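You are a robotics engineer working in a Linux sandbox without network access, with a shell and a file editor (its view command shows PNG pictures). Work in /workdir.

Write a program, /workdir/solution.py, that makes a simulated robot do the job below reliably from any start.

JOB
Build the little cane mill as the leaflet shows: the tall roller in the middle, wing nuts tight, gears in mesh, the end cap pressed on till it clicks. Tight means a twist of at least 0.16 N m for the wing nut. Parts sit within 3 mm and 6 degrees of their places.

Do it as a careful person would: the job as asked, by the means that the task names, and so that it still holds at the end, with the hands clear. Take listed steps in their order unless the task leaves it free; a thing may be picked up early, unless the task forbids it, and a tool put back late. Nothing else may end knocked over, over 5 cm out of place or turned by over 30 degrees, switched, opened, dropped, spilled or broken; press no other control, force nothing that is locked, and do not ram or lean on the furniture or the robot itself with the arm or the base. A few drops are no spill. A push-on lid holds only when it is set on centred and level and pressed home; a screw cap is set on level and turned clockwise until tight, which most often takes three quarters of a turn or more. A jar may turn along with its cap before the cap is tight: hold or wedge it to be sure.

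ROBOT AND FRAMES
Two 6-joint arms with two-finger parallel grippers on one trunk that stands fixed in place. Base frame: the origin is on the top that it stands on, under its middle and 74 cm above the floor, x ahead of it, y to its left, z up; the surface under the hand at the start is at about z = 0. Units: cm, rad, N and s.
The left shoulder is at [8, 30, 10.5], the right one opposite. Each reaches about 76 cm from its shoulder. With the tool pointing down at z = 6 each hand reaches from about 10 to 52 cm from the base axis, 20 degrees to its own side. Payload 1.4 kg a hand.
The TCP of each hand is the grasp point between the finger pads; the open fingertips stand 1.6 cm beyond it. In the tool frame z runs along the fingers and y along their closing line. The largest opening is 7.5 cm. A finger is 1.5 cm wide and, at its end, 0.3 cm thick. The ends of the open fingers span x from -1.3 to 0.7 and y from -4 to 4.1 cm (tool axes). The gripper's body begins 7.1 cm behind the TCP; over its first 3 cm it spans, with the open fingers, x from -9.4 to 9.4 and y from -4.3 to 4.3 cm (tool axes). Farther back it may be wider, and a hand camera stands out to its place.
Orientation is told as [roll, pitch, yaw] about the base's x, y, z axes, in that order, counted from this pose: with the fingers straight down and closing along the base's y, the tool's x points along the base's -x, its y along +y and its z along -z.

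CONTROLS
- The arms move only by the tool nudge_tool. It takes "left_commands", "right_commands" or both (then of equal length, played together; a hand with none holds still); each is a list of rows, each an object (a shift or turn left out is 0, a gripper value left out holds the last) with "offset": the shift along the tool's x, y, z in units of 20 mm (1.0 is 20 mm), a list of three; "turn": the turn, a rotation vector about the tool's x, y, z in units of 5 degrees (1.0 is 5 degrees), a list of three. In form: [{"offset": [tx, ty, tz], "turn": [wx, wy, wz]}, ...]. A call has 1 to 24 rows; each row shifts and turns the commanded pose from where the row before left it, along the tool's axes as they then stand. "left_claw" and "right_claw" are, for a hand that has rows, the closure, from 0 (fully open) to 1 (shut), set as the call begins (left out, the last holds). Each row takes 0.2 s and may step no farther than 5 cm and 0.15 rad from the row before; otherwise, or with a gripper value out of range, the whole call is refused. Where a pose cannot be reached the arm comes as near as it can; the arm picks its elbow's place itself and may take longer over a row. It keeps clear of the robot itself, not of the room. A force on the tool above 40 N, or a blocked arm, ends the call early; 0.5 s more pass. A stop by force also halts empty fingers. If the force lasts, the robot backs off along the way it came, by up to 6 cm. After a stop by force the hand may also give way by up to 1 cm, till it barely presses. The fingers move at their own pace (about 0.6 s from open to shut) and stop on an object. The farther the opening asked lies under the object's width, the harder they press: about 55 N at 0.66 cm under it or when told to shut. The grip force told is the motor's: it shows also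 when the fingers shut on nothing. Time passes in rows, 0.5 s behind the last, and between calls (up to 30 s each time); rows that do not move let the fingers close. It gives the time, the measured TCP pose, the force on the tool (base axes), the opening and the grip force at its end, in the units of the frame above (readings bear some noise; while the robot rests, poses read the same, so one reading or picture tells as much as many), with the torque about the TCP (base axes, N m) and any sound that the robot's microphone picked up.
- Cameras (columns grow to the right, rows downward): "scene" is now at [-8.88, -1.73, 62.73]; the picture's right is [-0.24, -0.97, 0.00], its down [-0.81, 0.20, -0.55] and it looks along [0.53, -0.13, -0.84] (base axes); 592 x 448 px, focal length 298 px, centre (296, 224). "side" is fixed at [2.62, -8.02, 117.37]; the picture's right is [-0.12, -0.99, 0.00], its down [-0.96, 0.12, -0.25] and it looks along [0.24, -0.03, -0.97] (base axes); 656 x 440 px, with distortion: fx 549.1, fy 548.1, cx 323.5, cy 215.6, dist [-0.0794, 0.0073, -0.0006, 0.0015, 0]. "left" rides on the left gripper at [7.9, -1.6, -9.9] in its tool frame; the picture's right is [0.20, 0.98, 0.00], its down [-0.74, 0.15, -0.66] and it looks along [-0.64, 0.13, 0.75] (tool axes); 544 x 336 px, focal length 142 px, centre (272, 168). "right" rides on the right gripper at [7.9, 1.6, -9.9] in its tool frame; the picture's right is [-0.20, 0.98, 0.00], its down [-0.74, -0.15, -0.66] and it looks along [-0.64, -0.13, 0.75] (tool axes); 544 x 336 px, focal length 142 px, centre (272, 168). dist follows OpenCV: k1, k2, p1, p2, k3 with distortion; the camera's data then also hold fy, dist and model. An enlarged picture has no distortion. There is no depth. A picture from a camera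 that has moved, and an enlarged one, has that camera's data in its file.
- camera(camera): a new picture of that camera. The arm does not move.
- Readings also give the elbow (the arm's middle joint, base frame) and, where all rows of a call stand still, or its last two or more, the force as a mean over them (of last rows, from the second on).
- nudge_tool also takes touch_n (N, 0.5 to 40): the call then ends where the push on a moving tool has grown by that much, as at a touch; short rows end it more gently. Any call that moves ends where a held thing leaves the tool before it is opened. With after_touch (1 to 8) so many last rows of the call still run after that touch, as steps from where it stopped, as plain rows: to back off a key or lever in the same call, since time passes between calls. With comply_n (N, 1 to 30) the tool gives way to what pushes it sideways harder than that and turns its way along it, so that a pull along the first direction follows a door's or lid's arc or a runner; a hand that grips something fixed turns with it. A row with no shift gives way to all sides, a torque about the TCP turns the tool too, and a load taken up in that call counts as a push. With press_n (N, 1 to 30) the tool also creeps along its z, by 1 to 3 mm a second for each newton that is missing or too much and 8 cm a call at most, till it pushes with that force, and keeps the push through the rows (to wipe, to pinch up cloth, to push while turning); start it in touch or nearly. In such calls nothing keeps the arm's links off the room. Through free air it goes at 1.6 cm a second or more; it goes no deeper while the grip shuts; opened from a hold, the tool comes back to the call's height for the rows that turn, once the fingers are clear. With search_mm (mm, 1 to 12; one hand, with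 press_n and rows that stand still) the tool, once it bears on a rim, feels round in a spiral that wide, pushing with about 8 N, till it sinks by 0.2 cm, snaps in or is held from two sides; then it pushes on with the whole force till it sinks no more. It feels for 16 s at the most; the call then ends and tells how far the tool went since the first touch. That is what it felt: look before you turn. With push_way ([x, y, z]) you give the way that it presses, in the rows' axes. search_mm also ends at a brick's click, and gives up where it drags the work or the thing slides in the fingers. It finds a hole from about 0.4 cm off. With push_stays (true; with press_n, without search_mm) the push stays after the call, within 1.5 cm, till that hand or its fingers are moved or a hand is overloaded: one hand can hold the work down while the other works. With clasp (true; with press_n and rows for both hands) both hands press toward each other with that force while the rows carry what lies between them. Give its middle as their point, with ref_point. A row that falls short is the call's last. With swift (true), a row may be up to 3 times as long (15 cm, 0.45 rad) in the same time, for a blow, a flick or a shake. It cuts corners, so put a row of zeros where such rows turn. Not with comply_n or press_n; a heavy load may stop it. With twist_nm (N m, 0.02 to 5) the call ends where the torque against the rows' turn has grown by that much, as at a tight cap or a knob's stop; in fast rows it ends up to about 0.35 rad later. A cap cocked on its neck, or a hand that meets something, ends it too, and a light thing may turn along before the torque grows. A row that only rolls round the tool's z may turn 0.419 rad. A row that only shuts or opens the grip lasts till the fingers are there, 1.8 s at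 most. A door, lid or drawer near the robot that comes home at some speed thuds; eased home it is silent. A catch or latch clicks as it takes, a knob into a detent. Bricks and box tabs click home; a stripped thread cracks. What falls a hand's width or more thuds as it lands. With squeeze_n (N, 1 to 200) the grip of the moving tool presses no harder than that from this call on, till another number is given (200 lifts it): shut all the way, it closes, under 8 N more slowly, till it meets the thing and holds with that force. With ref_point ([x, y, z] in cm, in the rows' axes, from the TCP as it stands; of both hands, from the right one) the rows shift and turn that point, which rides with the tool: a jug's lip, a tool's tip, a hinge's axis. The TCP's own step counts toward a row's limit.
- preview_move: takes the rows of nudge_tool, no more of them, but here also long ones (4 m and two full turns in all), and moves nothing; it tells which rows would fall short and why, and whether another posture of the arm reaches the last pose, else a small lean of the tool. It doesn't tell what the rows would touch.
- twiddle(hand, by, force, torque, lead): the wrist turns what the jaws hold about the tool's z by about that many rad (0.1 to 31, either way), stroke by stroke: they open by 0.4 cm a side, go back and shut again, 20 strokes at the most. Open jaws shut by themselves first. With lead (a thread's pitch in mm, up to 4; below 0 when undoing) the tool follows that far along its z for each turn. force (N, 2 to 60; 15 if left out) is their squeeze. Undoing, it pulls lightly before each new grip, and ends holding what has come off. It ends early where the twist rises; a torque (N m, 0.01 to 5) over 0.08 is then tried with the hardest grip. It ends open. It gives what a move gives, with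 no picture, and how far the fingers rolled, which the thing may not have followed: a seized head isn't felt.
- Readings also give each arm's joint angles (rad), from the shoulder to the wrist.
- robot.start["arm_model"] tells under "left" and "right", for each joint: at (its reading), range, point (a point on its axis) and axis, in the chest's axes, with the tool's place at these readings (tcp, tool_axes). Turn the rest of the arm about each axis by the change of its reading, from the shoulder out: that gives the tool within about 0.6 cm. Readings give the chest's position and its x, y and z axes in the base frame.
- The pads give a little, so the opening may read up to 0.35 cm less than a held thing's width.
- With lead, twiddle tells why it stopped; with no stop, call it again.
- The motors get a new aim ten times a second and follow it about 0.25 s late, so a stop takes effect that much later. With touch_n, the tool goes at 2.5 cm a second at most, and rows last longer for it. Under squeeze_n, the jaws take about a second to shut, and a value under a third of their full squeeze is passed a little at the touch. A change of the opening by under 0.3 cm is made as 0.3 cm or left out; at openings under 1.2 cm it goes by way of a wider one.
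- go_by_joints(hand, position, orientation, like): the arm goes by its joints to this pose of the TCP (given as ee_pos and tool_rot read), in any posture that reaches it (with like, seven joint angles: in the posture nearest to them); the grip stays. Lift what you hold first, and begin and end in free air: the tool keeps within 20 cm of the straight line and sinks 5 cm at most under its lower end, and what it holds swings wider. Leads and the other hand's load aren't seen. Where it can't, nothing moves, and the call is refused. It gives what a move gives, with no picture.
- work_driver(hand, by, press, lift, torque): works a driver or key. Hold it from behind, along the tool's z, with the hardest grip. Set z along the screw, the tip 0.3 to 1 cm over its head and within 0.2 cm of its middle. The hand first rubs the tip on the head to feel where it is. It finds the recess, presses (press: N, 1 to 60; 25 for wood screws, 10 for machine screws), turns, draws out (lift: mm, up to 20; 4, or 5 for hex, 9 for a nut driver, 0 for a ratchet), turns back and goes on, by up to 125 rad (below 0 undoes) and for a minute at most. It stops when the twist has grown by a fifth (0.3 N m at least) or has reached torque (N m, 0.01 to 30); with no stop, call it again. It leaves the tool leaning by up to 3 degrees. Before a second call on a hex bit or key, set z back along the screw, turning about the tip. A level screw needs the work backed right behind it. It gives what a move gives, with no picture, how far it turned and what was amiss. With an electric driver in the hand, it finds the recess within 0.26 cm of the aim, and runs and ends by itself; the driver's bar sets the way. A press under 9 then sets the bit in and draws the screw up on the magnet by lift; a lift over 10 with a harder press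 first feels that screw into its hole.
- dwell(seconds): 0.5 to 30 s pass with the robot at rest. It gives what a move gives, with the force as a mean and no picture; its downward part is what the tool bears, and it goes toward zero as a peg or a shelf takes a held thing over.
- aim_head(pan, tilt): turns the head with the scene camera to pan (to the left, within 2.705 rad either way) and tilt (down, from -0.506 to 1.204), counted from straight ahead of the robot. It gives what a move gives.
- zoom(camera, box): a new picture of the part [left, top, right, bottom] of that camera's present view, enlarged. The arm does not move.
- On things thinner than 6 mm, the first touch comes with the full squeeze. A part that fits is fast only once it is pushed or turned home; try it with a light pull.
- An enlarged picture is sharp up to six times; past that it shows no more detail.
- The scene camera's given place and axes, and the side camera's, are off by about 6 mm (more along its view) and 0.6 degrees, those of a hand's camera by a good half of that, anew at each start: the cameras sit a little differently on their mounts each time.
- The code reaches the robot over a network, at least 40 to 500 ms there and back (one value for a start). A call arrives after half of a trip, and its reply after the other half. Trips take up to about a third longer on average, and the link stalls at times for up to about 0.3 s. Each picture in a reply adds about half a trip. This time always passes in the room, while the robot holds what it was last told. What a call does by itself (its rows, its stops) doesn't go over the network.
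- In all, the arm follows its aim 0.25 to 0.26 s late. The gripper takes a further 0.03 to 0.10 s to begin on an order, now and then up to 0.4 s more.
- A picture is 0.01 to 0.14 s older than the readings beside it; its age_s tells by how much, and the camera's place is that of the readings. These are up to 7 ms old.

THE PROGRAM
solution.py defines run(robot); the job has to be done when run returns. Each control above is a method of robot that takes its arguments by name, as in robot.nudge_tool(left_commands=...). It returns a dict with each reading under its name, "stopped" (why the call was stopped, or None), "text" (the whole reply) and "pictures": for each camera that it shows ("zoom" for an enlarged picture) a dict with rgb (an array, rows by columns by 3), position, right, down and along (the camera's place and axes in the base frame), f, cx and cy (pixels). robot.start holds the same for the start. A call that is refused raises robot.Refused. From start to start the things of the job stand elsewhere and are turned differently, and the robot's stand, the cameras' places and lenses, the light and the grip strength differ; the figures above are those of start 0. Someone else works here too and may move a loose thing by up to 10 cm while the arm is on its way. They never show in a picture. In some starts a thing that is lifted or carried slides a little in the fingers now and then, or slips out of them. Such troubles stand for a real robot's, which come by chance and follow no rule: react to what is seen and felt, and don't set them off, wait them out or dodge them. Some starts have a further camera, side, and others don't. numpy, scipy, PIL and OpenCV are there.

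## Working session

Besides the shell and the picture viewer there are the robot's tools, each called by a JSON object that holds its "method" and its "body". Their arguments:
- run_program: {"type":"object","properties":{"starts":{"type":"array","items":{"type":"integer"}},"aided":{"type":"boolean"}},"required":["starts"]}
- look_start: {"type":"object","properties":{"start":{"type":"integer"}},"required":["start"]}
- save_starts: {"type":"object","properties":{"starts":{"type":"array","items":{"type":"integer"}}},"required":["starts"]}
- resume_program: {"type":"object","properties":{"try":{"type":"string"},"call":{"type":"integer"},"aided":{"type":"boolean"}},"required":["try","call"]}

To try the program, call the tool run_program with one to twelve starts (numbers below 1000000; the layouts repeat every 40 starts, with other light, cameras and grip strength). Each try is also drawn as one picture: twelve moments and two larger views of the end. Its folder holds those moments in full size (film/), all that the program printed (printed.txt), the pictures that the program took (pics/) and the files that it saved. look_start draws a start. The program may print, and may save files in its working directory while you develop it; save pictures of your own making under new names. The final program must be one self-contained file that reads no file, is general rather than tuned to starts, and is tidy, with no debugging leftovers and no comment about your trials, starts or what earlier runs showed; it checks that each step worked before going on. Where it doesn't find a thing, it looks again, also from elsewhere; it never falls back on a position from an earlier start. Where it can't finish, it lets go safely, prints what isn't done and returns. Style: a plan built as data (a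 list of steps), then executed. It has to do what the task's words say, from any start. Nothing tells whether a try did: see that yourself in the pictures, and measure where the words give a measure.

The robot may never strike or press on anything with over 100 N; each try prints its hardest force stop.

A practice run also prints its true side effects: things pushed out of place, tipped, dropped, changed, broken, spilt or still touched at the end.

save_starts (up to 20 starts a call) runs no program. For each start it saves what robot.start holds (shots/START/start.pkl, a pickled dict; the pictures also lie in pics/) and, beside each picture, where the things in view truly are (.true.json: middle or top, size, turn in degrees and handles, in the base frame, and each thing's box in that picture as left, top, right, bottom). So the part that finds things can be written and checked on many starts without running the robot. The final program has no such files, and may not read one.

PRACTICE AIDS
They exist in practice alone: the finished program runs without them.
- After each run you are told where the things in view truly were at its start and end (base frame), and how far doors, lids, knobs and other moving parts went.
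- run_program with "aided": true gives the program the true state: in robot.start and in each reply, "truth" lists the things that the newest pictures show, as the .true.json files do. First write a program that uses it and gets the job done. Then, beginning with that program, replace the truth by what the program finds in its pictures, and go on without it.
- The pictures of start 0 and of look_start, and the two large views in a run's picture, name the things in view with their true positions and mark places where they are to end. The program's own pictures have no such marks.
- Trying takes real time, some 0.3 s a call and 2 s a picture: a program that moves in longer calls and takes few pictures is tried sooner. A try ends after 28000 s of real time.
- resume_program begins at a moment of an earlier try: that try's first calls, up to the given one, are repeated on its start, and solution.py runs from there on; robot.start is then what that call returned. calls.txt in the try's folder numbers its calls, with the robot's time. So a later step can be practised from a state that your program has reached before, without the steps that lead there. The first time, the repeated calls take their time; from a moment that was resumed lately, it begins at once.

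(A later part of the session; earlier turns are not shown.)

```bash
cd /workdir && cat src/a_geo.py src/b_shape.py src/c_fit.py
```

```text
import itertools
import math
from dataclasses import dataclass
from functools import lru_cache

import cv2
import numpy as np
from scipy import ndimage, optimize, spatial
from scipy.spatial.transform import Rotation

# ---------------------------------------------------------------- rigid motions (cm, rad)

X, Y, Z = np.eye(3)
DEG = math.pi / 180
TOOL_DOWN = np.diag([-1.0, 1.0, -1.0])


def unit(v):
    v = np.asarray(v, float)
    return v / max(np.linalg.norm(v), 1e-12)


def cross(a, b):
    a, b = np.asarray(a, float), np.asarray(b, float)
    return a[..., [1, 2, 0]] * b[..., [2, 0, 1]] - a[..., [2, 0, 1]] * b[..., [1, 2, 0]]


def rot(v):
    """Rotation matrix of a rotation vector."""
    return cv2.Rodrigues(np.asarray(v, float).reshape(3, 1))[0]


def rotvec(R):
    return Rotation.from_matrix(R[:3, :3]).as_rotvec()


def pose(p=(0, 0, 0), R=None):
    T = np.eye(4)
    T[:3, 3] = p
    if R is not None:
        T[:3, :3] = R
    return T


def spin(angle):
    return pose(R=rot(Z * angle))


def inv(T):
    return pose(-T[:3, :3].T @ T[:3, 3], T[:3, :3].T)


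def apply(T, pts):
    return np.asarray(pts, float) @ T[:3, :3].T + T[:3, 3]


def shifted(T, d):
    return pose(T[:3, 3] + d, T[:3, :3])


def turned(T, v, about):
    """T turned by the rotation vector v round the point `about`."""
    R = rot(v)
    return pose(about + R @ (T[:3, 3] - about), R @ T[:3, :3])


def blend(A, B, s):
    R = A[:3, :3] @ rot(s * rotvec(A[:3, :3].T @ B[:3, :3]))
    return pose(A[:3, 3] + s * (B[:3, 3] - A[:3, 3]), R)


def gap(A, B):
    """Distance and angle between two poses."""
    return np.linalg.norm(A[:3, 3] - B[:3, 3]), np.linalg.norm(rotvec(A[:3, :3].T @ B[:3, :3]))


def swing(a, b):
    """The shortest rotation vector that takes direction a to b."""
    axis = cross(a, b)
    if np.linalg.norm(axis) < 1e-9 and np.dot(a, b) < 0:
        return math.pi * unit(cross(a, X if abs(a[0]) < 0.9 else Y))
    return unit(axis) * math.atan2(np.linalg.norm(axis), np.dot(a, b))


def angle_between(a, b):
    return math.atan2(np.linalg.norm(cross(a, b)), np.dot(a, b))


def wrap(angle, period=2 * math.pi):
    return (angle + period / 2) % period - period / 2


def heading(v):
    return math.atan2(v[1], v[0])


def frame(p, z, y):
    """Pose at p with the given z axis, its y axis as near to y as can be."""
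    z = unit(z)
    x = unit(cross(y, z))
    return pose(p, np.column_stack([x, cross(z, x), z]))


# ---------------------------------------------------------------- the arms' kinematics

ARM_BASE = {"left": np.array([6.0, 30.0, 10.5]), "right": np.array([6.0, -30.0, 10.5])}
SHOULDER_OUT, UPPER_ARM, FOREARM, FOREARM_BEND = 2.0, 26.4, 25.224, 0.2402
WRIST_LINK, HAND_LENGTH, HAND_OFFSET = 7.4, 16.63, 4.4
JOINT_LOW = np.array([-2.58, -1.53, 0.035, -1.535, -1.535, -2.059])
JOINT_HIGH = np.array([2.58, 2.05, 3.05, 1.535, 1.535, 2.059])


def _turns(axis, a):
    R = np.zeros(np.shape(a) + (3, 3))
    i, j = (axis + 1) % 3, (axis + 2) % 3
    R[..., axis, axis] = 1
    R[..., i, i] = R[..., j, j] = np.cos(a)
    R[..., j, i] = np.sin(a)
    R[..., i, j] = -np.sin(a)
    return R


def chain(side, q):
    """Joint points (..., 6, 3), joint axes (..., 6, 3) and the tool pose (..., 4, 4)."""
    q = np.asarray(q, float)
    R1 = _turns(2, q[..., 0])
    out, across = R1[..., 0], R1[..., 1]
    up = np.broadcast_to(Z, out.shape)

    def along(angle):
        return out * np.sin(angle)[..., None] + up * np.cos(angle)[..., None]

    pitch = q[..., 1] + q[..., 2] + q[..., 3]
    base = np.broadcast_to(ARM_BASE[side], out.shape)
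    shoulder = base + SHOULDER_OUT * out
    elbow = shoulder + UPPER_ARM * along(q[..., 1])
    bend = elbow + FOREARM * along(q[..., 1] + q[..., 2] - FOREARM_BEND)
    wrist = bend + WRIST_LINK * along(pitch)
    R4 = R1 @ _turns(1, pitch)
    R = R4 @ _turns(0, q[..., 4]) @ _turns(2, q[..., 5])
    T = np.zeros(q.shape[:-1] + (4, 4))
    T[..., :3, :3], T[..., 3, 3] = R, 1
    T[..., :3, 3] = wrist + HAND_LENGTH * R[..., 2] + HAND_OFFSET * R[..., 0]
    points = np.stack([base, shoulder, elbow, bend, wrist, wrist], -2)
    axes = np.stack([up, across, across, across, R4[..., 0], R[..., 2]], -2)
    return points, axes, T


def joints_for(side, T):
    """Joint angles (..., 6) for tool poses (..., 4, 4), and how far inside their limits they lie."""
    x, z = T[..., :3, 0], T[..., :3, 2]
    w = T[..., :3, 3] - HAND_LENGTH * z - HAND_OFFSET * x - ARM_BASE[side]
    q1 = np.arctan2(w[..., 1], w[..., 0])
    c, s = np.cos(q1), np.sin(q1)
    pitch = np.arctan2(z[..., 0] * c + z[..., 1] * s, z[..., 2]) % (2 * math.pi)
    pitch = np.where(pitch > 5.5, pitch - 2 * math.pi, pitch)
    q5 = np.arcsin(np.clip(z[..., 0] * s - z[..., 1] * c, -1, 1))
    r = np.hypot(w[..., 0], w[..., 1]) - SHOULDER_OUT - WRIST_LINK * np.sin(pitch)
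    h = w[..., 2] - WRIST_LINK * np.cos(pitch)
    fold = (r * r + h * h - UPPER_ARM ** 2 - FOREARM ** 2) / (2 * UPPER_ARM * FOREARM)
    knee = np.arccos(np.clip(fold, -1, 1))
    q2 = np.arctan2(r, h) - np.arctan2(FOREARM * np.sin(knee), UPPER_ARM + FOREARM * np.cos(knee))
    q3 = knee + FOREARM_BEND
    R5 = _turns(2, q1) @ _turns(1, pitch) @ _turns(0, q5)
    q6 = np.arctan2((R5[..., 1] * x).sum(-1), (R5[..., 0] * x).sum(-1))
    q = np.stack([q1, q2, q3, pitch - q2 - q3, q5, q6], -1)
    room = np.minimum(q - JOINT_LOW, JOINT_HIGH - q).min(-1)
    return q, np.minimum(room, np.where(fold < 1, knee - 0.25, -fold))


def read_pose(reply, side):
    R = Rotation.from_euler("xyz", reply[side + "_tool_rot"]).as_matrix() @ TOOL_DOWN
    return pose(reply[side + "_ee_pos"], R)


# ---------------------------------------------------------------- shapes: solids and their edges

GREY, COLOURED, OUTLINE = 0, 1, 2
CHANNEL_WEIGHTS = np.array([[1.0, 1.0, 1.0], [0.45, 1.6, 1.6], [0.1, 1.8, 0.6]], np.float32)


def polygon(r, n, first=0.0):
    a = first + np.arange(n) * 2 * math.pi / n
    return np.column_stack([r * np.cos(a), r * np.sin(a)])


class Shape:
    """A union of cylinders and convex blocks, with the edges that a picture shows of it."""

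    def __init__(self, step=0.12, paint=GREY):
        self.step, self.paint = step, paint
        self.samples, self.sides, self.rods, self.blocks, self.hulls = [], [], [], [], []

    def _add(self, pts, dirs, paint=None, mouth=(0, 0, 0, 0)):
        tail = np.tile([*mouth, self.paint if paint is None else paint], (len(pts), 1))
        self.samples.append(np.hstack([pts, np.broadcast_to(dirs, pts.shape), tail]))

    def line(self, a, b, paint=None):
        a, b = np.asarray(a, float), np.asarray(b, float)
        n = max(1, round(np.linalg.norm(b - a) / self.step))
        self._add(a + np.outer((np.arange(n) + 0.5) / n, b - a), unit(b - a), paint)

    def loop(self, pts, paint=None):
        for a, b in zip(pts, np.roll(pts, -1, 0)):
            self.line(a, b, paint)

    def circle(self, r, z, at=(0, 0), mouth=None, step=None):
        """A round edge; with mouth = (radius, z) it lies in a recess and shows only through that."""
        n = max(16, round(2 * math.pi * r / (step or self.step)))
        a = (np.arange(n) + 0.5) * 2 * math.pi / n
        c, s = np.cos(a), np.sin(a)
        pts = np.column_stack([at[0] + r * c, at[1] + r * s, np.full(n, z)])
        self._add(pts, np.column_stack([-s, c, 0 * a]), None, (*at, mouth[1], mouth[0]) if mouth else (0, 0, 0, 0))

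    def rod(self, a, b, r, solid=True, sides=True, paint=None):
        a, b = np.asarray(a, float), np.asarray(b, float)
        u, length = unit(b - a), np.linalg.norm(b - a)
        if solid:
            self.rods.append([*a, *u, length, r])
            ring = polygon(r, 16) @ rot(swing(Z, u))[:, :2].T
            self.hulls.append(np.vstack([a + ring, b + ring]))
        if sides:
            n = max(1, round(length / self.step))
            for s in (np.arange(n) + 0.5) / n:
                self.sides.append([*(a + s * (b - a)), *u, r, self.paint if paint is None else paint])

    def drum(self, r, z0, z1, at=(0, 0), rims=(True, True), sides=True, step=None):
        self.rod((*at, z0), (*at, z1), r, sides=sides)
        for z, drawn in zip((z0, z1), rims):
            if drawn:
                self.circle(r, z, at, step=step)

    def block(self, bottom, top, edges=True):
        """A convex solid between two faces whose corners match."""
        bottom, top = np.asarray(bottom, float), np.asarray(top, float)
        corners = np.vstack([bottom, top])
        planes = np.unique(np.round(spatial.ConvexHull(corners).equations, 4), axis=0)
        self.blocks.append(planes)
        self.hulls.append(corners)
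        if edges:
            self.loop(bottom)
            self.loop(top)
            for a, b in zip(bottom, top):
                self.line(a, b)

    def prism(self, outline, z0, z1, edges=True):
        self.block([(*p, z0) for p in outline], [(*p, z1) for p in outline], edges)

    def box(self, x0, x1, y0, y1, z0, z1, edges=True):
        self.prism([(x0, y0), (x1, y0), (x1, y1), (x0, y1)], z0, z1, edges)

    def finish(self):
        self.samples = np.vstack(self.samples) if self.samples else np.zeros((0, 11))
        self.sides, self.rods = np.reshape(self.sides, (-1, 8)), np.reshape(self.rods, (-1, 8))
        most = max([len(b) for b in self.blocks], default=1)
        self.blocks = np.reshape([np.resize(b, (most, 4)) for b in self.blocks], (-1, most, 4))
        ends = np.vstack(self.hulls + [self.samples[:, :3]])
        self.centre, self.half = (ends.min(0) + ends.max(0)) / 2, (ends.max(0) - ends.min(0)) / 2
        self.radius = np.linalg.norm(self.half)
        return self

    def crossed(self, start, way, grow=-0.03, ahead=1.0):
        """Which of the rays start + t * way, 0 < t < ahead, pass through the solid."""
        hit = np.zeros(len(start), bool)
        if len(self.rods):
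            a, u, length, r = self.rods[:, :3], self.rods[:, 3:6], self.rods[:, 6], self.rods[:, 7] + grow
            oz, dz = start @ u.T - (a * u).sum(1), way @ u.T
            dz = np.where(abs(dz) < 1e-9, 1e-9, dz)
            A = np.maximum((way * way).sum(1)[:, None] - dz * dz, 1e-9)
            B = (start * way).sum(1)[:, None] - way @ a.T - oz * dz
            C = (start * start).sum(1)[:, None] - 2 * start @ a.T + (a * a).sum(1) - oz * oz - r * r
            root = np.sqrt(np.maximum(B * B - A * C, 0))
            t0, t1 = (-grow - oz) / dz, (length + grow - oz) / dz
            enter = np.maximum(np.maximum((-B - root) / A, np.minimum(t0, t1)), 0)
            leave = np.minimum(np.minimum((-B + root) / A, np.maximum(t0, t1)), ahead)
            hit |= (enter < leave).any(1)
        if len(self.blocks):
            normals = self.blocks[..., :3].reshape(-1, 3)
            size = (len(start),) + self.blocks.shape[:2]
            out = (start @ normals.T).reshape(size) + self.blocks[..., 3] - grow
            rate = (way @ normals.T).reshape(size)
            rate = np.where(abs(rate) < 1e-9, 1e-9, rate)
            t = -out / rate
            enter = np.where(rate < 0, t, 0).max(2)
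            leave = np.where(rate > 0, t, ahead).min(2)
            hit |= (np.maximum(enter, 0) < np.minimum(leave, ahead)).any(1)
        return hit

    def distance(self, pts):
        """How far points lie from the solid (for blocks, at least how far); negative inside."""
        best = np.full(len(pts), np.inf)
        if len(self.rods):
            a, u, length, r = self.rods[:, :3], self.rods[:, 3:6], self.rods[:, 6], self.rods[:, 7]
            z = pts @ u.T - (a * u).sum(1)
            square = (pts * pts).sum(1)[:, None] - 2 * pts @ a.T + (a * a).sum(1) - z * z
            side, end = np.sqrt(np.maximum(square, 0)) - r, np.maximum(-z, z - length)
            d = np.hypot(np.maximum(side, 0), np.maximum(end, 0)) + np.minimum(np.maximum(side, end), 0)
            best = d.min(1)
        if len(self.blocks):
            out = (pts @ self.blocks[..., :3].reshape(-1, 3).T).reshape((len(pts),) + self.blocks.shape[:2])
            best = np.minimum(best, (out + self.blocks[..., 3]).max(2).min(1))
        return best

    def edges_from(self, eye, thin=1):
        """Points, directions and paints of the edges that an eye (in the shape's frame) sees."""
        S, rods = self.samples[::thin], self.sides[::thin]
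        pts, dirs, paints = S[:, :3], S[:, 3:6], S[:, 10]
        start, seen = pts.copy(), np.ones(len(S), bool)
        deep = S[:, 9] > 0
        if deep.any():
            way = eye - pts[deep]
            t = (S[deep, 8] - pts[deep, 2]) / np.where(abs(way[:, 2]) < 1e-6, 1e-6, way[:, 2])
            start[deep] += t[:, None] * way
            seen[deep] = (t > 0) & (np.linalg.norm(start[deep, :2] - S[deep, 6:8], axis=1) < S[deep, 9])
        if len(rods):
            u, r = rods[:, 3:6], rods[:, 6:7]
            e = eye - rods[:, :3]
            e -= (e * u).sum(1)[:, None] * u
            far = np.maximum(np.linalg.norm(e, axis=1)[:, None], 1e-6)
            k = np.minimum(r / far, 1)
            near, aside = rods[:, :3] + r * k * e / far, r * np.sqrt(1 - k * k) * cross(u, e / far)
            limbs = np.vstack([near + aside, near - aside])
            pts, start = np.vstack([pts, limbs]), np.vstack([start, limbs])
            dirs, paints = np.vstack([dirs, u, u]), np.hstack([paints, rods[:, 7], rods[:, 7]])
            seen = np.hstack([seen, k[:, 0] < 1, k[:, 0] < 1])
        seen &= ~self.crossed(start, eye - start)
        rim = seen & (paints == OUTLINE)
        seen[rim] = ~self.crossed(pts[rim], pts[rim] - eye)
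        return pts[seen], dirs[seen], paints[seen].astype(int)


# ---------------------------------------------------------------- fitting shapes to pictures


class View:
    """A picture with the pose C of its camera, and what may hide things in it: (shape, pose) pairs."""

    def __init__(self, picture, C, camera="", covers=(), grey=None):
        self.rgb = np.ascontiguousarray(picture["rgb"][..., :3])
        self.f, self.centre = picture["f"], np.array([picture["cx"], picture["cy"]]) - 0.5
        self.C, self.camera, self.covers = C, camera, list(covers)
        self.size = np.array(self.rgb.shape[1::-1])
        self.grey, self._levels = grey, {}

    def level(self, blur):
        """Brightness and two colour differences, smoothed."""
        if blur not in self._levels:
            mix = np.array([[0.33, 0.4, 0.27], [0.6, -0.6, 0.0], [0.25, 0.35, -0.6]], np.float32)
            self._levels[blur] = cv2.GaussianBlur(self.rgb.astype(np.float32) @ mix.T, (0, 0), blur)
        return self._levels[blur]

    def pixels(self, seen):
        """Pixels of points given in the camera's frame."""
        return self.f * seen[..., :2] / np.maximum(seen[..., 2:], 0.5) + self.centre

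    def project(self, pts):
        return self.pixels(apply(inv(self.C), pts))

    def scale(self, point):
        """Pixels to the cm at a point."""
        return self.f / max(apply(inv(self.C), point)[2], 1.0)

    def rays(self, uv):
        flat = (np.asarray(uv, float) - self.centre) / self.f
        return np.concatenate([flat, np.ones(flat.shape[:-1] + (1,))], -1) @ self.C[:3, :3].T

    def on_plane(self, uv, z):
        way = self.rays(uv)
        return self.C[:3, 3] + way * ((z - self.C[2, 3]) / way[..., 2])[..., None]

    def inside(self, uv, margin=3):
        return ((uv > margin) & (uv < self.size - 1 - margin)).all(-1)


def camera_pose(picture):
    R = np.column_stack([picture["right"], picture["down"], picture["along"]])
    left, _, right = np.linalg.svd(R)
    return pose(picture["position"], left @ right)


def covered(pts, eye, covers, grow=0.05):
    """Which world points the (shape, pose) pairs hide from the eye."""
    hidden = np.zeros(len(pts), bool)
    if not len(pts):
        return hidden
    way = eye - pts
    square = (way * way).sum(1)
    for shape, T in covers:
        off = apply(T, shape.centre) - pts
        t = np.clip((off * way).sum(1) / square, 0, 1)
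        near = ~hidden & (np.linalg.norm(off - t[:, None] * way, axis=1) < shape.radius + 0.3)
        if near.any():
            lift = pts[near] + way[near] * (0.25 / np.sqrt(square[near]))[:, None]
            hidden[near] = shape.crossed(apply(inv(T), lift), way[near] @ T[:3, :3], grow)
    return hidden


class Unknown:
    """A pose to be found: a first guess, and how far it may shift (cm) and turn (degrees)."""

    def __init__(self, T, shift, turn, axes=None, about=None):
        self.guess, self.T, self.x = T, T, np.zeros(6)
        axes = np.eye(3) if axes is None else axes
        self.about = T[:3, 3] if about is None else np.asarray(about, float)
        self.spread = np.zeros((6, 6))
        self.spread[:3, :3] = axes * shift
        self.spread[3:, 3:] = axes * np.multiply(turn, DEG)

    def at(self, x):
        d = self.spread @ x
        return shifted(turned(self.guess, d[3:], self.about), d[:3])


class Sighting:
    """A shape in a view. Its pose and the camera's are chains of fixed and unknown poses."""

    def __init__(self, view, shape, links, camera=None, covers=(), most=450, weight=1.0, pitch=2.5):
        self.view, self.shape, self.links = view, shape, links
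        self.camera = camera or [view.C]
        self.covers, self.most, self.weight, self.pitch, self.length = list(covers), most, weight, pitch, 0.0

    @staticmethod
    def _product(links):
        T = np.eye(4)
        for link in links:
            T = T @ (link.T if isinstance(link, Unknown) else link)
        return T

    def relative(self):
        return inv(self._product(self.camera)) @ self._product(self.links)

    def trace(self, hide=True):
        """The visible edge points in the camera's frame, their pixels, normals and paints."""
        view, C, T = self.view, self._product(self.camera), self._product(self.links)
        M = inv(C) @ T
        eye = inv(M)[:3, 3]
        spacing = self.shape.step * view.f / max(np.linalg.norm(eye - self.shape.centre), 5)
        thin = max(1, int(self.pitch / spacing))
        pts, dirs, paints = self.shape.edges_from(eye, thin)
        seen, dirs = apply(M, pts), dirs @ M[:3, :3].T
        uv = view.pixels(seen)
        along = dirs[:, :2] - seen[:, :2] * dirs[:, 2:] / np.maximum(seen[:, 2:], 0.5)
        length = np.linalg.norm(along, axis=1)
        keep = np.flatnonzero((seen[:, 2] > 2) & view.inside(uv) & (length > 0.2))
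        if hide:
            keep = keep[~covered(apply(T, pts[keep]), C[:3, 3], self.covers)]
            keep = keep[~covered(apply(view.C, seen[keep]), view.C[:3, 3], view.covers, 0.15)]
        self.length = length[keep].clip(0, 1).sum() * thin * self.shape.step
        if len(keep) > self.most:
            keep = keep[np.linspace(0, len(keep) - 1, self.most).astype(int)]
        along = along[keep] / length[keep, None]
        return seen[keep], uv[keep], np.column_stack([-along[:, 1], along[:, 0]]), paints[keep]


PROFILE = 14


def edge_profiles(view, uv, normals, paints, pitch):
    """How strong an edge of the right direction is at each step along the normals, from 0 to 1."""
    image = view.level(0.7 if pitch < 1.3 else 1.2 if pitch < 2.6 else 2.4)
    steps = np.arange(-PROFILE - 1, PROFILE + 2) * pitch
    along = np.column_stack([normals[:, 1], -normals[:, 0]]) * max(1.6, pitch)
    at = uv[:, None, None] + along[:, None, None] * np.array([-1, 0, 1])[:, None, None]
    at = (at + normals[:, None, None] * steps[:, None]).reshape(len(uv), -1, 2).astype(np.float32)
    strip = cv2.remap(image, at, None, cv2.INTER_LINEAR, borderMode=cv2.BORDER_REPLICATE)
    strip = strip.reshape(len(uv), 3, -1, 3)
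    light = strip[:, 1, 1:-1, 0]
    strip = strip * CHANNEL_WEIGHTS[paints][:, None, None]
    across = np.linalg.norm((strip[:, :, 2:] - strip[:, :, :-2]).mean(1), axis=-1) / (2 * min(pitch, 1.5))
    askew = np.linalg.norm(strip[:, 2, 1:-1] - strip[:, 0, 1:-1], axis=-1) / (2 * max(1.6, pitch))
    clutter = ndimage.uniform_filter1d(askew, 7, axis=1)
    clean = np.maximum(across - 0.7 * askew, 0)
    return across, clean / (clean + 1.5 + 0.02 * light + 1.5 * clutter)


def edge_peaks(across, strength):
    """Sub-step places of the edges along each profile, and their strengths (0 where there is none)."""
    low, mid, high = across[:, :-2], across[:, 1:-1], across[:, 2:]
    peak = (mid >= low) & (mid > high)
    bend = np.where(peak, low - 2 * mid + high, -1) - 1e-6
    places = np.arange(-PROFILE + 1, PROFILE) + np.where(peak, 0.5 * (low - high) / bend, 0)
    nearby = ndimage.maximum_filter1d(mid, 9, axis=1) + 1e-6
    return places, np.where(peak, strength[:, 1:-1] ** 2 * np.sqrt(mid / nearby), 0)


class Fit:
    """Moves the unknown poses till the shapes' edges lie on those of the pictures."""

    def __init__(self, sightings, unknowns):
        self.sightings, self.unknowns = sightings, unknowns
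        self.x = np.concatenate([unknown.x for unknown in unknowns])
        self.cov = np.eye(len(self.x))
        self.rng = np.random.default_rng(0)
        self.support, self.counts = [0.0] * len(sightings), [0] * len(sightings)

    def _set(self, x):
        for i, unknown in enumerate(self.unknowns):
            unknown.x = x[6 * i:6 * i + 6]
            unknown.T = unknown.at(unknown.x)

    def _twists(self):
        """For each sighting, how its shape moves in the camera's frame with each parameter."""
        now = [inv(s.relative()) for s in self.sightings]
        twists = np.zeros((len(now), 6, len(self.x)))
        for k in range(len(self.x)):
            self._set(self.x + 1e-4 * (np.arange(len(self.x)) == k))
            for i, s in enumerate(self.sightings):
                D = s.relative() @ now[i]
                twists[i, :, k] = D[0, 3], D[1, 3], D[2, 3], D[2, 1], D[0, 2], D[1, 0]
        self._set(self.x)
        return twists * 1e4

    def _measure(self, spread):
        """Edge profiles of all sightings, wide enough for that covariance, and their Jacobians."""
        rows = []
        for i, (s, twist) in enumerate(zip(self.sightings, self._twists())):
            seen, uv, normals, paints = s.trace()
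            self.counts[i] = len(uv)
            if not len(uv):
                continue
            push = np.column_stack([normals, -(normals * seen[:, :2]).sum(1) / seen[:, 2]]) * s.view.f / seen[:, 2:]
            J = np.hstack([push, cross(seen, push)]) @ twist
            reach = 2.5 * np.sqrt(((J @ spread) * J).sum(1).mean())
            pitch = float(np.clip(reach / PROFILE, 0.8, 8))
            places, power = edge_peaks(*edge_profiles(s.view, uv, normals, paints, pitch))
            rows.append((J / pitch, places, power, np.full(len(uv), s.weight), np.full(len(uv), i)))
        return [np.concatenate(column) for column in zip(*rows)] if rows else None

    def _search(self, J, places, power, weight, spread):
        """The best step among random ones, drawn ever closer round the best so far."""
        few = slice(None, None, max(1, len(J) // 500))
        field = np.pad(ndimage.gaussian_filter1d(power[few], 0.9, axis=1) * 2.25, ((0, 0), (1, 1)))
        field = (np.minimum(field, 0.6) * weight[few, None]).astype(np.float32)
        Jf, base = J[few].astype(np.float32), np.arange(len(field))[:, None] * field.shape[1]
        root = np.linalg.cholesky(spread + 1e-9 * np.eye(len(spread)))

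        def merit(steps):
            index = np.clip(Jf @ steps.T.astype(np.float32) + PROFILE + 0.5, 0, field.shape[1] - 1).astype(np.int32)
            return field.ravel()[base + index].sum(0) - 0.002 * len(field) * ((self.x + steps) ** 2).sum(1)

        pool = np.vstack([0 * self.x, self.rng.standard_normal((1500, len(self.x))) @ root.T])
        for scale, kept in ((0.5, 40), (0.3, 20), (0.2, 12), (0.1, 6)):
            best = pool[np.argsort(-merit(pool))[:kept]]
            noise = self.rng.standard_normal((kept * (700 // kept), len(self.x))) @ root.T
            pool = np.vstack([best, np.repeat(best, 700 // kept, 0) + scale * noise])
        return pool[np.argmax(merit(pool))]

    def _settle(self, J, places, power, weight, step, widths):
        for width in widths:
            pull = power * np.exp(-0.5 * ((places - (J @ step)[:, None]) / width) ** 2)
            target = places[np.arange(len(J)), pull.argmax(1)]
            w = weight * pull.max(1) / (pull.max(1) + 0.15) / (2.5 * width) ** 2
            H = J.T @ (J * w[:, None]) + np.eye(len(step))
            step = np.linalg.solve(H, J.T @ (w * target) - self.x)
        self.cov = np.linalg.inv(H)
        return step

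    def run(self, scales=(1.0, 0.35, 0.0)):
        """One round for each scale of the search (in units of the first guess's spread; 0: none)."""
        for scale in scales:
            spread = scale ** 2 * np.eye(len(self.x))
            measured = self._measure(spread)
            if measured is None:
                break
            J, places, power, weight, owner = measured
            step = self._search(J, places, power, weight, spread) if scale else 0 * self.x
            step = self._settle(J, places, power, weight, step, (1.6, 1.2, 1.2, 0.9, 0.9, 0.9))
            self.x = self.x + step
            self._set(self.x)
            hits = (np.sqrt(power) * np.exp(-0.5 * ((places - (J @ step)[:, None]) / 1.2) ** 2)).max(1)
            self.support = [hits[owner == i].mean() if n else 0.0 for i, n in enumerate(self.counts)]
        return self

    @property
    def score(self):
        return float(np.dot(self.support, self.counts) / max(sum(self.counts), 1))

    def doubt(self, unknown):
        """The covariance of an unknown's shift and turn."""
        i = 6 * self.unknowns.index(unknown)
        return unknown.spread @ self.cov[i:i + 6, i:i + 6] @ unknown.spread.T
```

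```bash
cd /workdir && cat src/d_kit.py src/e_arm.py
```

```text
# ---------------------------------------------------------------- the kit
# The world frame has its origin under the middle of the mill's foot, on the board; x points away
# from the spout. A part's frame has its origin at the bottom of its axis and z up, as it is built in.

TABLE = -1.2
BOARD = (-12.45, 20.55, -44.0, 44.0)
SHAFTS, STUDS, HOLDERS = (-5.0, 0.0, 5.0), (-10.8, 10.8), ((14.0, 20.0), (14.0, 29.0), (14.0, 38.0))
STUD_TOP = 12.9


def at_height(outline, z):
    return [(*p, z) for p in outline]


def foot_shape():
    s = Shape(0.2, COLOURED)
    s.box(-5.8, 5.8, -12.8, 12.8, 0, 1.0, False)
    s.box(-8.5, -5.6, -1.6, 1.6, 0, 1.7, False)
    corners = np.array([(-5.8, -2), (-5.8, -12.8), (5.8, -12.8), (5.8, 12.8), (-5.8, 12.8), (-5.8, 2)])
    for a, b in zip(corners, corners[1:]):
        low, high = np.minimum(a, b) - 0.2, np.maximum(a, b) + 0.2
        s.box(low[0], high[0], low[1], high[1], 0, 2.0, False)
        s.rod((*a, 2.0), (*b, 2.0), 0.2, paint=OUTLINE)
    for y in SHAFTS:
        s.drum(1.7, 1.0, 2.5, (0, y), (False, True), False, 0.12)
        s.circle(0.92, 2.35, (0, y), (1.07, 2.5), 0.12)
    for y in STUDS:
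        s.drum(1.3, 1.0, 2.5, (0, y), (False, True), False, 0.12)
        s.drum(0.39, 2.5, STUD_TOP - 0.05, (0, y), (False, False))
        s.circle(0.3, STUD_TOP, (0, y))
    return s.finish()


def board_shape():
    s, (x0, x1, y0, y1) = Shape(0.5, COLOURED), BOARD
    for inset, z in ((0.22, 0.08), (0.0, -0.28)):
        s.loop(at_height([(x0 + inset, y0 + inset), (x1 - inset, y0 + inset), (x1 - inset, y1 - inset),
                          (x0 + inset, y1 - inset)], z))
    s.step = 0.2
    for at in HOLDERS:
        s.drum(2.2, 0, 2.1, at, (False, True))
        s.circle(0.61, 2.1, at)
    for y in (-8.0, 8.0):
        s.box(12.2, 17.8, y - 0.5, y + 0.5, 0, 0.8, False)
    return s.finish()


def slab_shape(rim=None):
    """The board's body, or only a rim of that width round it."""
    s, (x0, x1, y0, y1) = Shape(), BOARD
    for box in [(x0, x0 + rim, y0, y1), (x1 - rim, x1, y0, y1), (x0, x1, y0, y0 + rim), (x0, x1, y1 - rim, y1)] \
            if rim else [BOARD]:
        s.box(*box, TABLE, -0.1, False)
    return s.finish()


def leaflet_shape():
    s, section = Shape(0.6), [(0, 0), (14.9, 25.7), (19, 0)]
    s.block([(x, -21, z) for x, z in section], [(x, 21, z) for x, z in section], False)
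    s.loop([(0, -21, 0.1), (0, 21, 0.1), (14.9, 21, 25.7), (14.9, -21, 25.7)])
    return s.finish()


def heap_shape(radius):
    s = Shape()
    s.drum(radius, 0, 6.0)
    s.drum(0.65 * radius, 6.0, 11.0)
    return s.finish()


def bush_shape():
    s = Shape(0.08, COLOURED)
    s.drum(0.78, 0, 0.2, rims=(True, False), sides=False)
    s.drum(0.89, 0.11, 1.5)
    s.drum(1.39, 1.5, 2.3)
    s.circle(0.63, 0)
    s.circle(0.77, 2.3)
    s.circle(0.63, 2.13, mouth=(0.77, 2.3))
    return s.finish()


def roller_shape(top, tip=None, flutes=0):
    s = Shape(0.12)
    for at in polygon(2.31, flutes) if flutes else ():
        s.line((*at, 2.0), (*at, 8.5))
    s.drum(0.46, 0, 0.2, rims=(True, False), sides=False)
    s.drum(0.59, 0.13, 2.0)
    s.drum(2.31, 2.0, 8.5)
    s.drum(0.59, 8.5, 9.5)
    s.drum(0.54, 9.5, top - 0.15, rims=(False, False))
    s.drum(0.39, top - 0.2, top, rims=(False, True), sides=False)
    if tip:
        s.drum(0.29, top, tip)
    return s.finish()


def shaft_shape(top):
    """The six-sided upper end of a roller."""
    s = Shape(0.06)
    s.prism(polygon(0.577, 6), 9.5, top - 0.17, False)
    for corner in polygon(0.577, 6):
        s.line((*corner, 9.6), (*corner, top - 0.17))
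    s.loop(at_height(polygon(0.577, 6), top - 0.17))
    s.loop(at_height(polygon(0.41, 6), top))
    return s.finish()


def spacer_shape():
    s = Shape(0.1)
    s.drum(0.9, 0, 7.5)
    for z, depth in ((0, 0.15), (7.5, -0.15)):
        s.circle(0.44, z + depth, mouth=(0.6, z), step=0.05)
    return s.finish()


def bridge_shape():
    s = Shape(0.2, COLOURED)
    s.box(-2.3, 2.3, -12.5, 12.5, 0, 1.0)
    for y in SHAFTS + STUDS:
        s.circle(0.61 if y in SHAFTS else 0.4, 1.0, (0, y), step=0.1)
    return s.finish()


def nut_shape():
    s = Shape(0.06, COLOURED)
    s.drum(0.9, 0, 1.1)
    s.circle(0.42, 1.1)
    s.circle(0.42, 0)
    wing = [(0.7, 0.15), (1.35, 0.4), (2.08, 1.2), (2.07, 1.92), (1.59, 2.1), (0.67, 1.06)]
    for k in (1, -1):
        s.block([(k * x, -0.17, z) for x, z in wing], [(k * x, 0.17, z) for x, z in wing])
    return s.finish()


def gear_shape():
    s = Shape(0.1)
    s.drum(2.1, 0, 1.2, rims=(False, False), sides=False)
    s.drum(1.19, 1.2, 2.37, rims=(False, True))
    tooth = [(2.05, -0.275), (2.5, -0.235), (2.85, -0.085), (2.85, 0.085), (2.5, 0.235), (2.05, 0.275)]
    for k in range(12):
        low, high = (apply(spin(k * 30 * DEG), at_height(tooth, z)) for z in (0, 1.2))
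        s.block(low, high, False)
        for i in range(5):
            s.line(low[i], low[i + 1])
            s.line(high[i], high[i + 1])
        s.line(low[2], high[2])
        s.line(low[3], high[3])
        s.line(high[5], apply(spin(30 * DEG), high[0]))
    s.step = 0.04
    s.loop(at_height(polygon(0.612, 6), 2.4))
    s.loop(at_height(polygon(0.612, 6), 0))
    return s.finish()


def crank_shape():
    s = Shape(0.15, COLOURED)
    s.box(0.9, 13.9, -0.75, 0.75, 0.4, 1.2)
    s.drum(1.1, 1.2, 6.5, (13.3, 0))
    s.drum(0.78, 6.5, 7.0, (13.3, 0), (False, True), False)
    s.step = 0.07
    s.drum(1.2, 0, 1.6)
    s.loop(at_height(polygon(0.612, 6, 30 * DEG), 1.6))
    return s.finish()


def cap_shape():
    s = Shape(0.07, COLOURED)
    s.drum(1.1, 0, 1.21)
    s.drum(0.79, 1.2, 1.5, rims=(False, True), sides=False)
    s.circle(0.43, 0)
    return s.finish()


def plain_shape(*drums):
    s = Shape(0.3)
    for r, z0, z1 in drums:
        s.drum(r, z0, z1)
    return s.finish()


@dataclass
class Hold:
    """Where a part may be gripped: a point, the width there and the closing lines' headings (degrees)."""
    point: tuple
    width: float
    headings: tuple = (0,)
    cost: float = 0.0


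@dataclass(eq=False)
class Kind:
    """A kind of part. It looks the same after 1/turns of a turn round its axis (24: it is round).
    It may be found at these tilts, and be laid down at the first tilt of a pair to rest at the second."""
    name: str
    count: int
    colour: str
    shape: Shape
    turns: int
    holds: list
    tilts: tuple
    lays: tuple = ((0, 0),)
    solid: Shape = None
    pattern: Shape = None

    def __post_init__(self):
        self.solid, self.pattern = self.solid or self.shape, self.pattern or self.shape
        self.middle = self.shape.centre
        skin = np.vstack([self.solid.samples[:, :3]] + [self._skin(rod) for rod in self.solid.rods])
        self.skin = skin[np.unique(np.round(skin / 0.35), axis=0, return_index=True)[1]]

    @staticmethod
    def _skin(rod):
        rings = np.linspace(0, rod[6], max(2, round(rod[6] / 0.7)))
        return np.array([(*(rod[:2] + p), rod[2] + z) for z in rings for p in polygon(rod[7], round(6 + 6 * rod[7]))])


def along_axis(width, heights, cost=0.0):
    return [Hold((0, 0, z), width, cost=cost) for z in heights]


def roller_kind(name, count, top, tip, shaft_holds):
    holds = [Hold((0, 0, z), 4.65, cost=0.15 * abs(z - 5.4)) for z in (4.2, 5.4, 6.6, 7.7)]
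    return Kind(name, count, "steel", roller_shape(top, tip), 24, holds + along_axis(1.1, shaft_holds, 0.3),
                (0, 90, 101, 80), ((90, 90),), pattern=roller_shape(top, tip, 12))


BUSH = Kind("bush", 3, "bronze", bush_shape(), 24, along_axis(2.8, [1.9]) + along_axis(1.8, [0.6], 0.3), (0, 180, 72, 90, 35),
            ((0, 0), (15, 0), (72, 72), (88, 72), (102, 72), (180, 180)))
SIDE_ROLLER = roller_kind("side roller", 2, 11.8, None, [10.6])
KING_ROLLER = roller_kind("king roller", 1, 14.2, 15.1, [10.8, 12.4])
SPACER = Kind("spacer", 2, "grey", spacer_shape(), 24, along_axis(1.8, [3.8, 5.0, 6.2]), (0, 90), ((0, 0), (90, 90)))
BRIDGE = Kind("bridge", 1, "red", bridge_shape(), 2,
              [Hold((0, y, 0.5), 4.6, cost=0.15 * abs(y)) for y in (-4, -2.5, -1, 1, 2.5, 4)], (0,))
NUT = Kind("wing nut", 2, "bronze", nut_shape(), 2,
           [Hold((0, 0, 0.7), 1.8, (90,)), Hold((0, 0, 1.55), 4.15, (0,), 0.6), Hold((1.6, 0, 1.5), 0.35, (90, 270), 0.5)], (0, 25, 48, 90, 125, 180),
           ((0, 0), (15, 0), (90, 90)))
GEAR = Kind("gear", 3, "black", gear_shape(), 6, [Hold((0, 0, 2.0), 2.4, (0, 15, 30, 45))], (0, 16, 180, 145),
            solid=plain_shape((2.85, 0, 1.2), (1.2, 1.2, 2.4)))
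CRANK = Kind("crank", 1, "red", crank_shape(), 1,
             [Hold((0, 0, 0.9), 2.4, (90, 270), 0.5)] + [Hold((x, 0, 0.8), 1.5, (90, 270)) for x in (3.5, 6.0)], (0,))
CAP = Kind("end cap", 1, "yellow", cap_shape(), 24, along_axis(2.2, [0.5, 0.9]), (0, 180, 90, 45),
           ((0, 0), (20, 0), (90, 90), (78, 90), (102, 90), (180, 180)))
KINDS = [BRIDGE, CRANK, GEAR, BUSH, NUT, CAP, KING_ROLLER, SIDE_ROLLER, SPACER]

FOOT_SHAPE, BOARD_SHAPE, LEAFLET_SHAPE = foot_shape(), board_shape(), leaflet_shape()
SLAB_SHAPE, RIM_SHAPE = slab_shape(), slab_shape(0.45)
SHAFT_SHAPES = {SIDE_ROLLER.name: shaft_shape(11.8), KING_ROLLER.name: shaft_shape(14.2)}


def ground(pts):
    """The height of the board or the table under points."""
    x0, x1, y0, y1 = BOARD
    x, y = pts[..., 0], pts[..., 1]
    return np.where((x > x0) & (x < x1) & (y > y0) & (y < y1), 0.0, TABLE)


def ground_distance(pts):
    x0, x1, y0, y1 = BOARD
    x, y, z = pts[..., 0], pts[..., 1], pts[..., 2]
    beyond = np.maximum(np.maximum(x0 - x, x - x1), np.maximum(y0 - y, y - y1))
    to_board = np.where(beyond > 0, np.hypot(beyond, np.maximum(z, 0)), z)
    return np.minimum(to_board, z - TABLE)


def resting(kind, R, xy):
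    """The pose of a part with that orientation and its middle over xy, let down on the board or table."""
    T = pose(np.array([xy[0], xy[1], 0.0]) - R @ kind.middle, R)
    skin = apply(T, kind.skin)
    return shifted(T, Z * (ground(skin) - skin[:, 2]).max())


# ---------------------------------------------------------------- the hands' and arms' bodies

OPEN = 7.5
CAMERA_BOX = {"left": (8.25, -1.7, -10.3), "right": (8.25, 1.7, -10.3)}


def finger_thickness(z):
    return float(np.interp(z, [-4.5, -2.0, 0.0, 1.6], [2.4, 1.4, 0.7, 0.3]))


def finger_shape(sign):
    """A finger in the tool's frame, with its pad at y = 0."""
    s = Shape(0.3)
    for outline in ([(0.65, 1.6), (-0.7, 1.6), (-4.5, -2.4), (-4.5, -6.3), (0.9, -6.3)],
                    [(-4.5, -2.4), (-9.5, -4.5), (-9.5, -6.3), (-4.5, -6.3)]):
        s.block([(x, 0, z) for x, z in outline], [(x, sign * finger_thickness(z), z) for x, z in outline], False)
    return s.finish()


def palm_shape():
    s = Shape(0.3)
    s.box(-9.6, 1.0, -4.4, 4.4, -8.3, -5.3, False)
    s.drum(3.1, -19.0, -8.3, (-HAND_OFFSET, 0))
    return s.finish()


FINGER_SHAPES, PALM_SHAPE = {sign: finger_shape(sign) for sign in (1, -1)}, palm_shape()


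def hand_covers(T, opening):
    fingers = [(shape, T @ pose(Y * sign * opening / 2)) for sign, shape in FINGER_SHAPES.items()]
    return fingers + [(PALM_SHAPE, T)]


@lru_cache(maxsize=None)
def hand_balls(side, opening):
    """Balls (x, y, z, radius) that fill a hand, in the tool's frame."""
    balls = []
    for z in (1.42, 1.0, 0.55, 0.05, -0.5, -1.15, -1.9, -2.75, -3.7, -4.7):
        r = finger_thickness(z) / 2
        back = np.interp(z, [-4.5, -2.4, 1.6], [-9.5, -4.5, -0.7]) + 1.1 * r
        for x in np.linspace(back, 0.7 - 0.8 * r, min(6, round((0.7 - back) / 0.45))):
            balls += [(x, sign * (opening / 2 + r), z, r) for sign in (1, -1)]
    balls += [(x, y, -7.0, 2.0) for x in np.linspace(-8.2, -0.4, 5) for y in (-3.1, -1.0, 1.0, 3.1)]
    balls += [(-HAND_OFFSET, 0, z, 3.5) for z in (-10, -13, -16)] + [(-8, 0, -9.5, 2.0)]
    balls += [(*p, 1.2) for p in np.linspace((-0.5, 0, -11.5), CAMERA_BOX[side], 7)[:-1]]
    return np.array(balls + [(*CAMERA_BOX[side], 2.2)])


def link_ends(points, axes):
    """The thick parts of an arm as (from, to, radius)."""
    base, shoulder, elbow, bend, wrist = (points[..., i, :] for i in range(5))
    motor = wrist - 7.0 * axes[..., 4, :]
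    return [(base - 8 * Z, shoulder, 4.5), (shoulder, elbow, 4.2), (elbow, bend, 4.2), (bend, motor, 3.8),
            (wrist, motor, 3.3)]


# ---------------------------------------------------------------- an arm: its errors and its moves

ERROR_SIZES = np.r_[[0.7] * 3, [0.8 * DEG] * 3, [2.0 * DEG] * 6, [0.25] * 3, [0.35 * DEG] * 3, [0.5 * DEG] * 3]


class Trouble(Exception):
    """A step went otherwise than planned."""


class Link:
    """The robot, with its latest readings."""

    def __init__(self, robot):
        self.robot, self.last = robot, robot.start

    def call(self, name, **arguments):
        try:
            reply = getattr(self.robot, name)(**arguments)
        except self.robot.Refused as refusal:
            raise Trouble(f"{name} was refused: {refusal}") from refusal
        if "left_ee_pos" in reply:
            self.last = reply
        return reply


def rows_through(poses):
    steps = [inv(A) @ B for A, B in zip(poses, poses[1:])]
    return [{"offset": (D[:3, 3] / 2).tolist(), "turn": (rotvec(D) / (5 * DEG)).tolist()} for D in steps]


class Arm:
    """One arm. Its methods take true poses in the world; the readings differ from those by
    errors of its stand, joints and camera mount, which it learns from pictures of the mill."""

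    def __init__(self, link, side):
        self.link, self.side = link, side
        self.stand, self.bias = np.eye(4), np.eye(4)
        self.drawn_mount = inv(self.read()) @ camera_pose(link.robot.start["pictures"][side])
        self.errors, self.sights = np.zeros(len(ERROR_SIZES)), []
        self.held, self.in_hand, self.held_width = None, None, 0.0

    # ---- where it is

    def read(self):
        return read_pose(self.link.last, self.side)

    @property
    def q(self):
        return joints_for(self.side, self.read())[0]

    @property
    def opening(self):
        return float(self.link.last[self.side + "_grip_width"])

    @property
    def base(self):
        e = self.errors
        return self.bias @ self.stand @ shifted(turned(np.eye(4), e[3:6], ARM_BASE[self.side]), e[:3])

    @property
    def mount(self):
        return self.drawn_mount @ pose(self.errors[12:15], rot(self.errors[15:18]))

    def _slack(self, q):
        """By how much the true joint angles exceed the readings: offsets, and sag under the arm's weight."""
        lean = np.sin(np.cumsum(q[..., 1:4], -1) - [0, FOREARM_BEND, FOREARM_BEND])
        load = np.cumsum((lean * [1.0, 0.6, 0.2])[..., ::-1], -1)[..., ::-1]
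        slack = np.broadcast_to(self.errors[6:12], q.shape).copy()
        slack[..., 1:4] += load * self.errors[18:21]
        return slack

    def chain(self, q):
        points, axes, T = chain(self.side, q + self._slack(q))
        base = self.base
        return apply(base, points), axes @ base[:3, :3].T, base @ T

    def tool_at(self, q):
        return self.chain(np.asarray(q, float))[2]

    @property
    def tool(self):
        return self.tool_at(self.q)

    def joints(self, T):
        """The readings at which the tool has these poses, and how far inside the limits they lie."""
        true, room = joints_for(self.side, inv(self.base) @ T)
        q = true - self._slack(true - self._slack(true))
        room = np.minimum(room, np.minimum(q - JOINT_LOW, JOINT_HIGH - q).min(-1))
        return q, np.minimum(room, q[..., 2] - FOREARM_BEND - 0.25)

    def covers(self, whole=True):
        """The arm, or only its hand, as things that hide others in a picture."""
        points, axes, T = self.chain(self.q)
        if not whole:
            return hand_covers(T, self.opening)
        links = Shape()
        for a, b, r in link_ends(points, axes):
            along = 0.8 * r * unit(b - a)
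            links.rod(a - along, b + along, r + 0.8)
        box = apply(T, CAMERA_BOX[self.side])
        links.rod(apply(T, (-1, 0, -11.5)), box, 1.0)
        links.rod(box - 1.6 * T[:3, 2], box + 1.6 * T[:3, 2], 1.8)
        return [(links.finish(), np.eye(4))] + hand_covers(T, self.opening)

    def seen_at(self, T):
        """Take in where the tool truly is; this holds for the poses near by."""
        self.bias = T @ inv(self.tool) @ self.bias

    def learn(self, q, C, about, cov):
        """Take in that the camera was seen at C at these readings; cov is that of a twist round `about`."""
        floor = np.diag([0.06] * 3 + [0.12 * DEG] * 3) ** 2
        self.sights.append((q, C, about, np.linalg.inv(np.linalg.cholesky(cov + floor))))
        qs, seen, abouts, whiten = (np.array(column) for column in zip(*self.sights))
        unseen = np.linalg.inv(seen)

        def misfit(x):
            self.errors = x * ERROR_SIZES
            D = self.tool_at(qs) @ self.mount @ unseen
            shift = np.einsum("nij,nj->ni", D[:, :3, :3], abouts) + D[:, :3, 3] - abouts
            twist = np.hstack([shift, Rotation.from_matrix(D[:, :3, :3]).as_rotvec()])
            return np.r_[np.einsum("nij,nj->ni", whiten, twist).ravel(), x]

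        best = optimize.least_squares(misfit, self.errors / ERROR_SIZES, loss="soft_l1", f_scale=2.0, max_nfev=12)
        misfit(best.x)

    # ---- moving

    def send(self, rows, opening=None, **options):
        """Play rows; returns the last reply. Ends at the first call that is stopped."""
        if opening is not None:
            options[self.side + "_claw"] = float(np.clip(1 - opening / OPEN, 0, 1))
        for first in range(0, len(rows), 24):
            reply = self.link.call("nudge_tool", **{self.side + "_commands": rows[first:first + 24]}, **options)
            if reply["stopped"]:
                break
        return reply

    def rows_along(self, path, pace=1.0):
        """Rows for a path of joint readings, slower near its ends and corners."""
        poses = [chain(self.side, path[0])[2]]
        for a, b in zip(path, path[1:]):
            T = chain(self.side, np.linspace(a, b, 41))[2]
            turn = Rotation.from_matrix(T[:-1, :3, :3].transpose(0, 2, 1) @ T[1:, :3, :3]).magnitude()
            effort = np.maximum(np.linalg.norm(np.diff(T[:, :3, 3], axis=0), axis=1) / 4.2, turn / 0.14)
            done = np.r_[0, np.cumsum(effort / pace + 1e-9)]
            count = math.ceil(done[-1] + 1.0)
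            speed = np.minimum(np.minimum(np.arange(count) + 1, np.arange(count, 0, -1)) / 2, 1)
            shares = np.interp(np.cumsum(speed) / speed.sum() * done[-1], done, np.linspace(0, 1, 41))
            poses += list(chain(self.side, a + np.outer(shares, b - a))[2])
        return rows_through(poses)

    def follow(self, path, opening=None, pace=1.0):
        reply = self.send(self.rows_along(path, pace), opening)
        if reply["stopped"] or gap(self.read(), chain(self.side, path[-1])[2])[0] > 2.0:
            raise Trouble(f"the {self.side} arm fell short of its way ({reply['stopped']})")

    def rows_to(self, targets, step=1.5):
        """Rows along straight lines through true poses."""
        poses, A = [self.read()], self.tool
        for B in targets:
            far, turn = gap(A, B)
            count = max(1, math.ceil(max(far / step, turn / 0.12)))
            line = np.array([blend(A, B, (i + 1) / count) for i in range(count)])
            poses += list(chain(self.side, self.joints(line)[0])[2])
            A = B
        return rows_through(poses)

    def glide(self, *targets, step=1.5, **options):
        return self.send(self.rows_to(targets, step), **options)

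    def settle(self, T, within=0.06, tries=3):
        """Correct the pose till the readings agree with T."""
        for _ in range(tries):
            far, turn = gap(self.tool, T)
            if far < within and turn < 5 * within * DEG + 0.2 * DEG:
                return
            self.glide(T)

    def set_opening(self, opening, **options):
        return self.send([{}], opening, **options)
```

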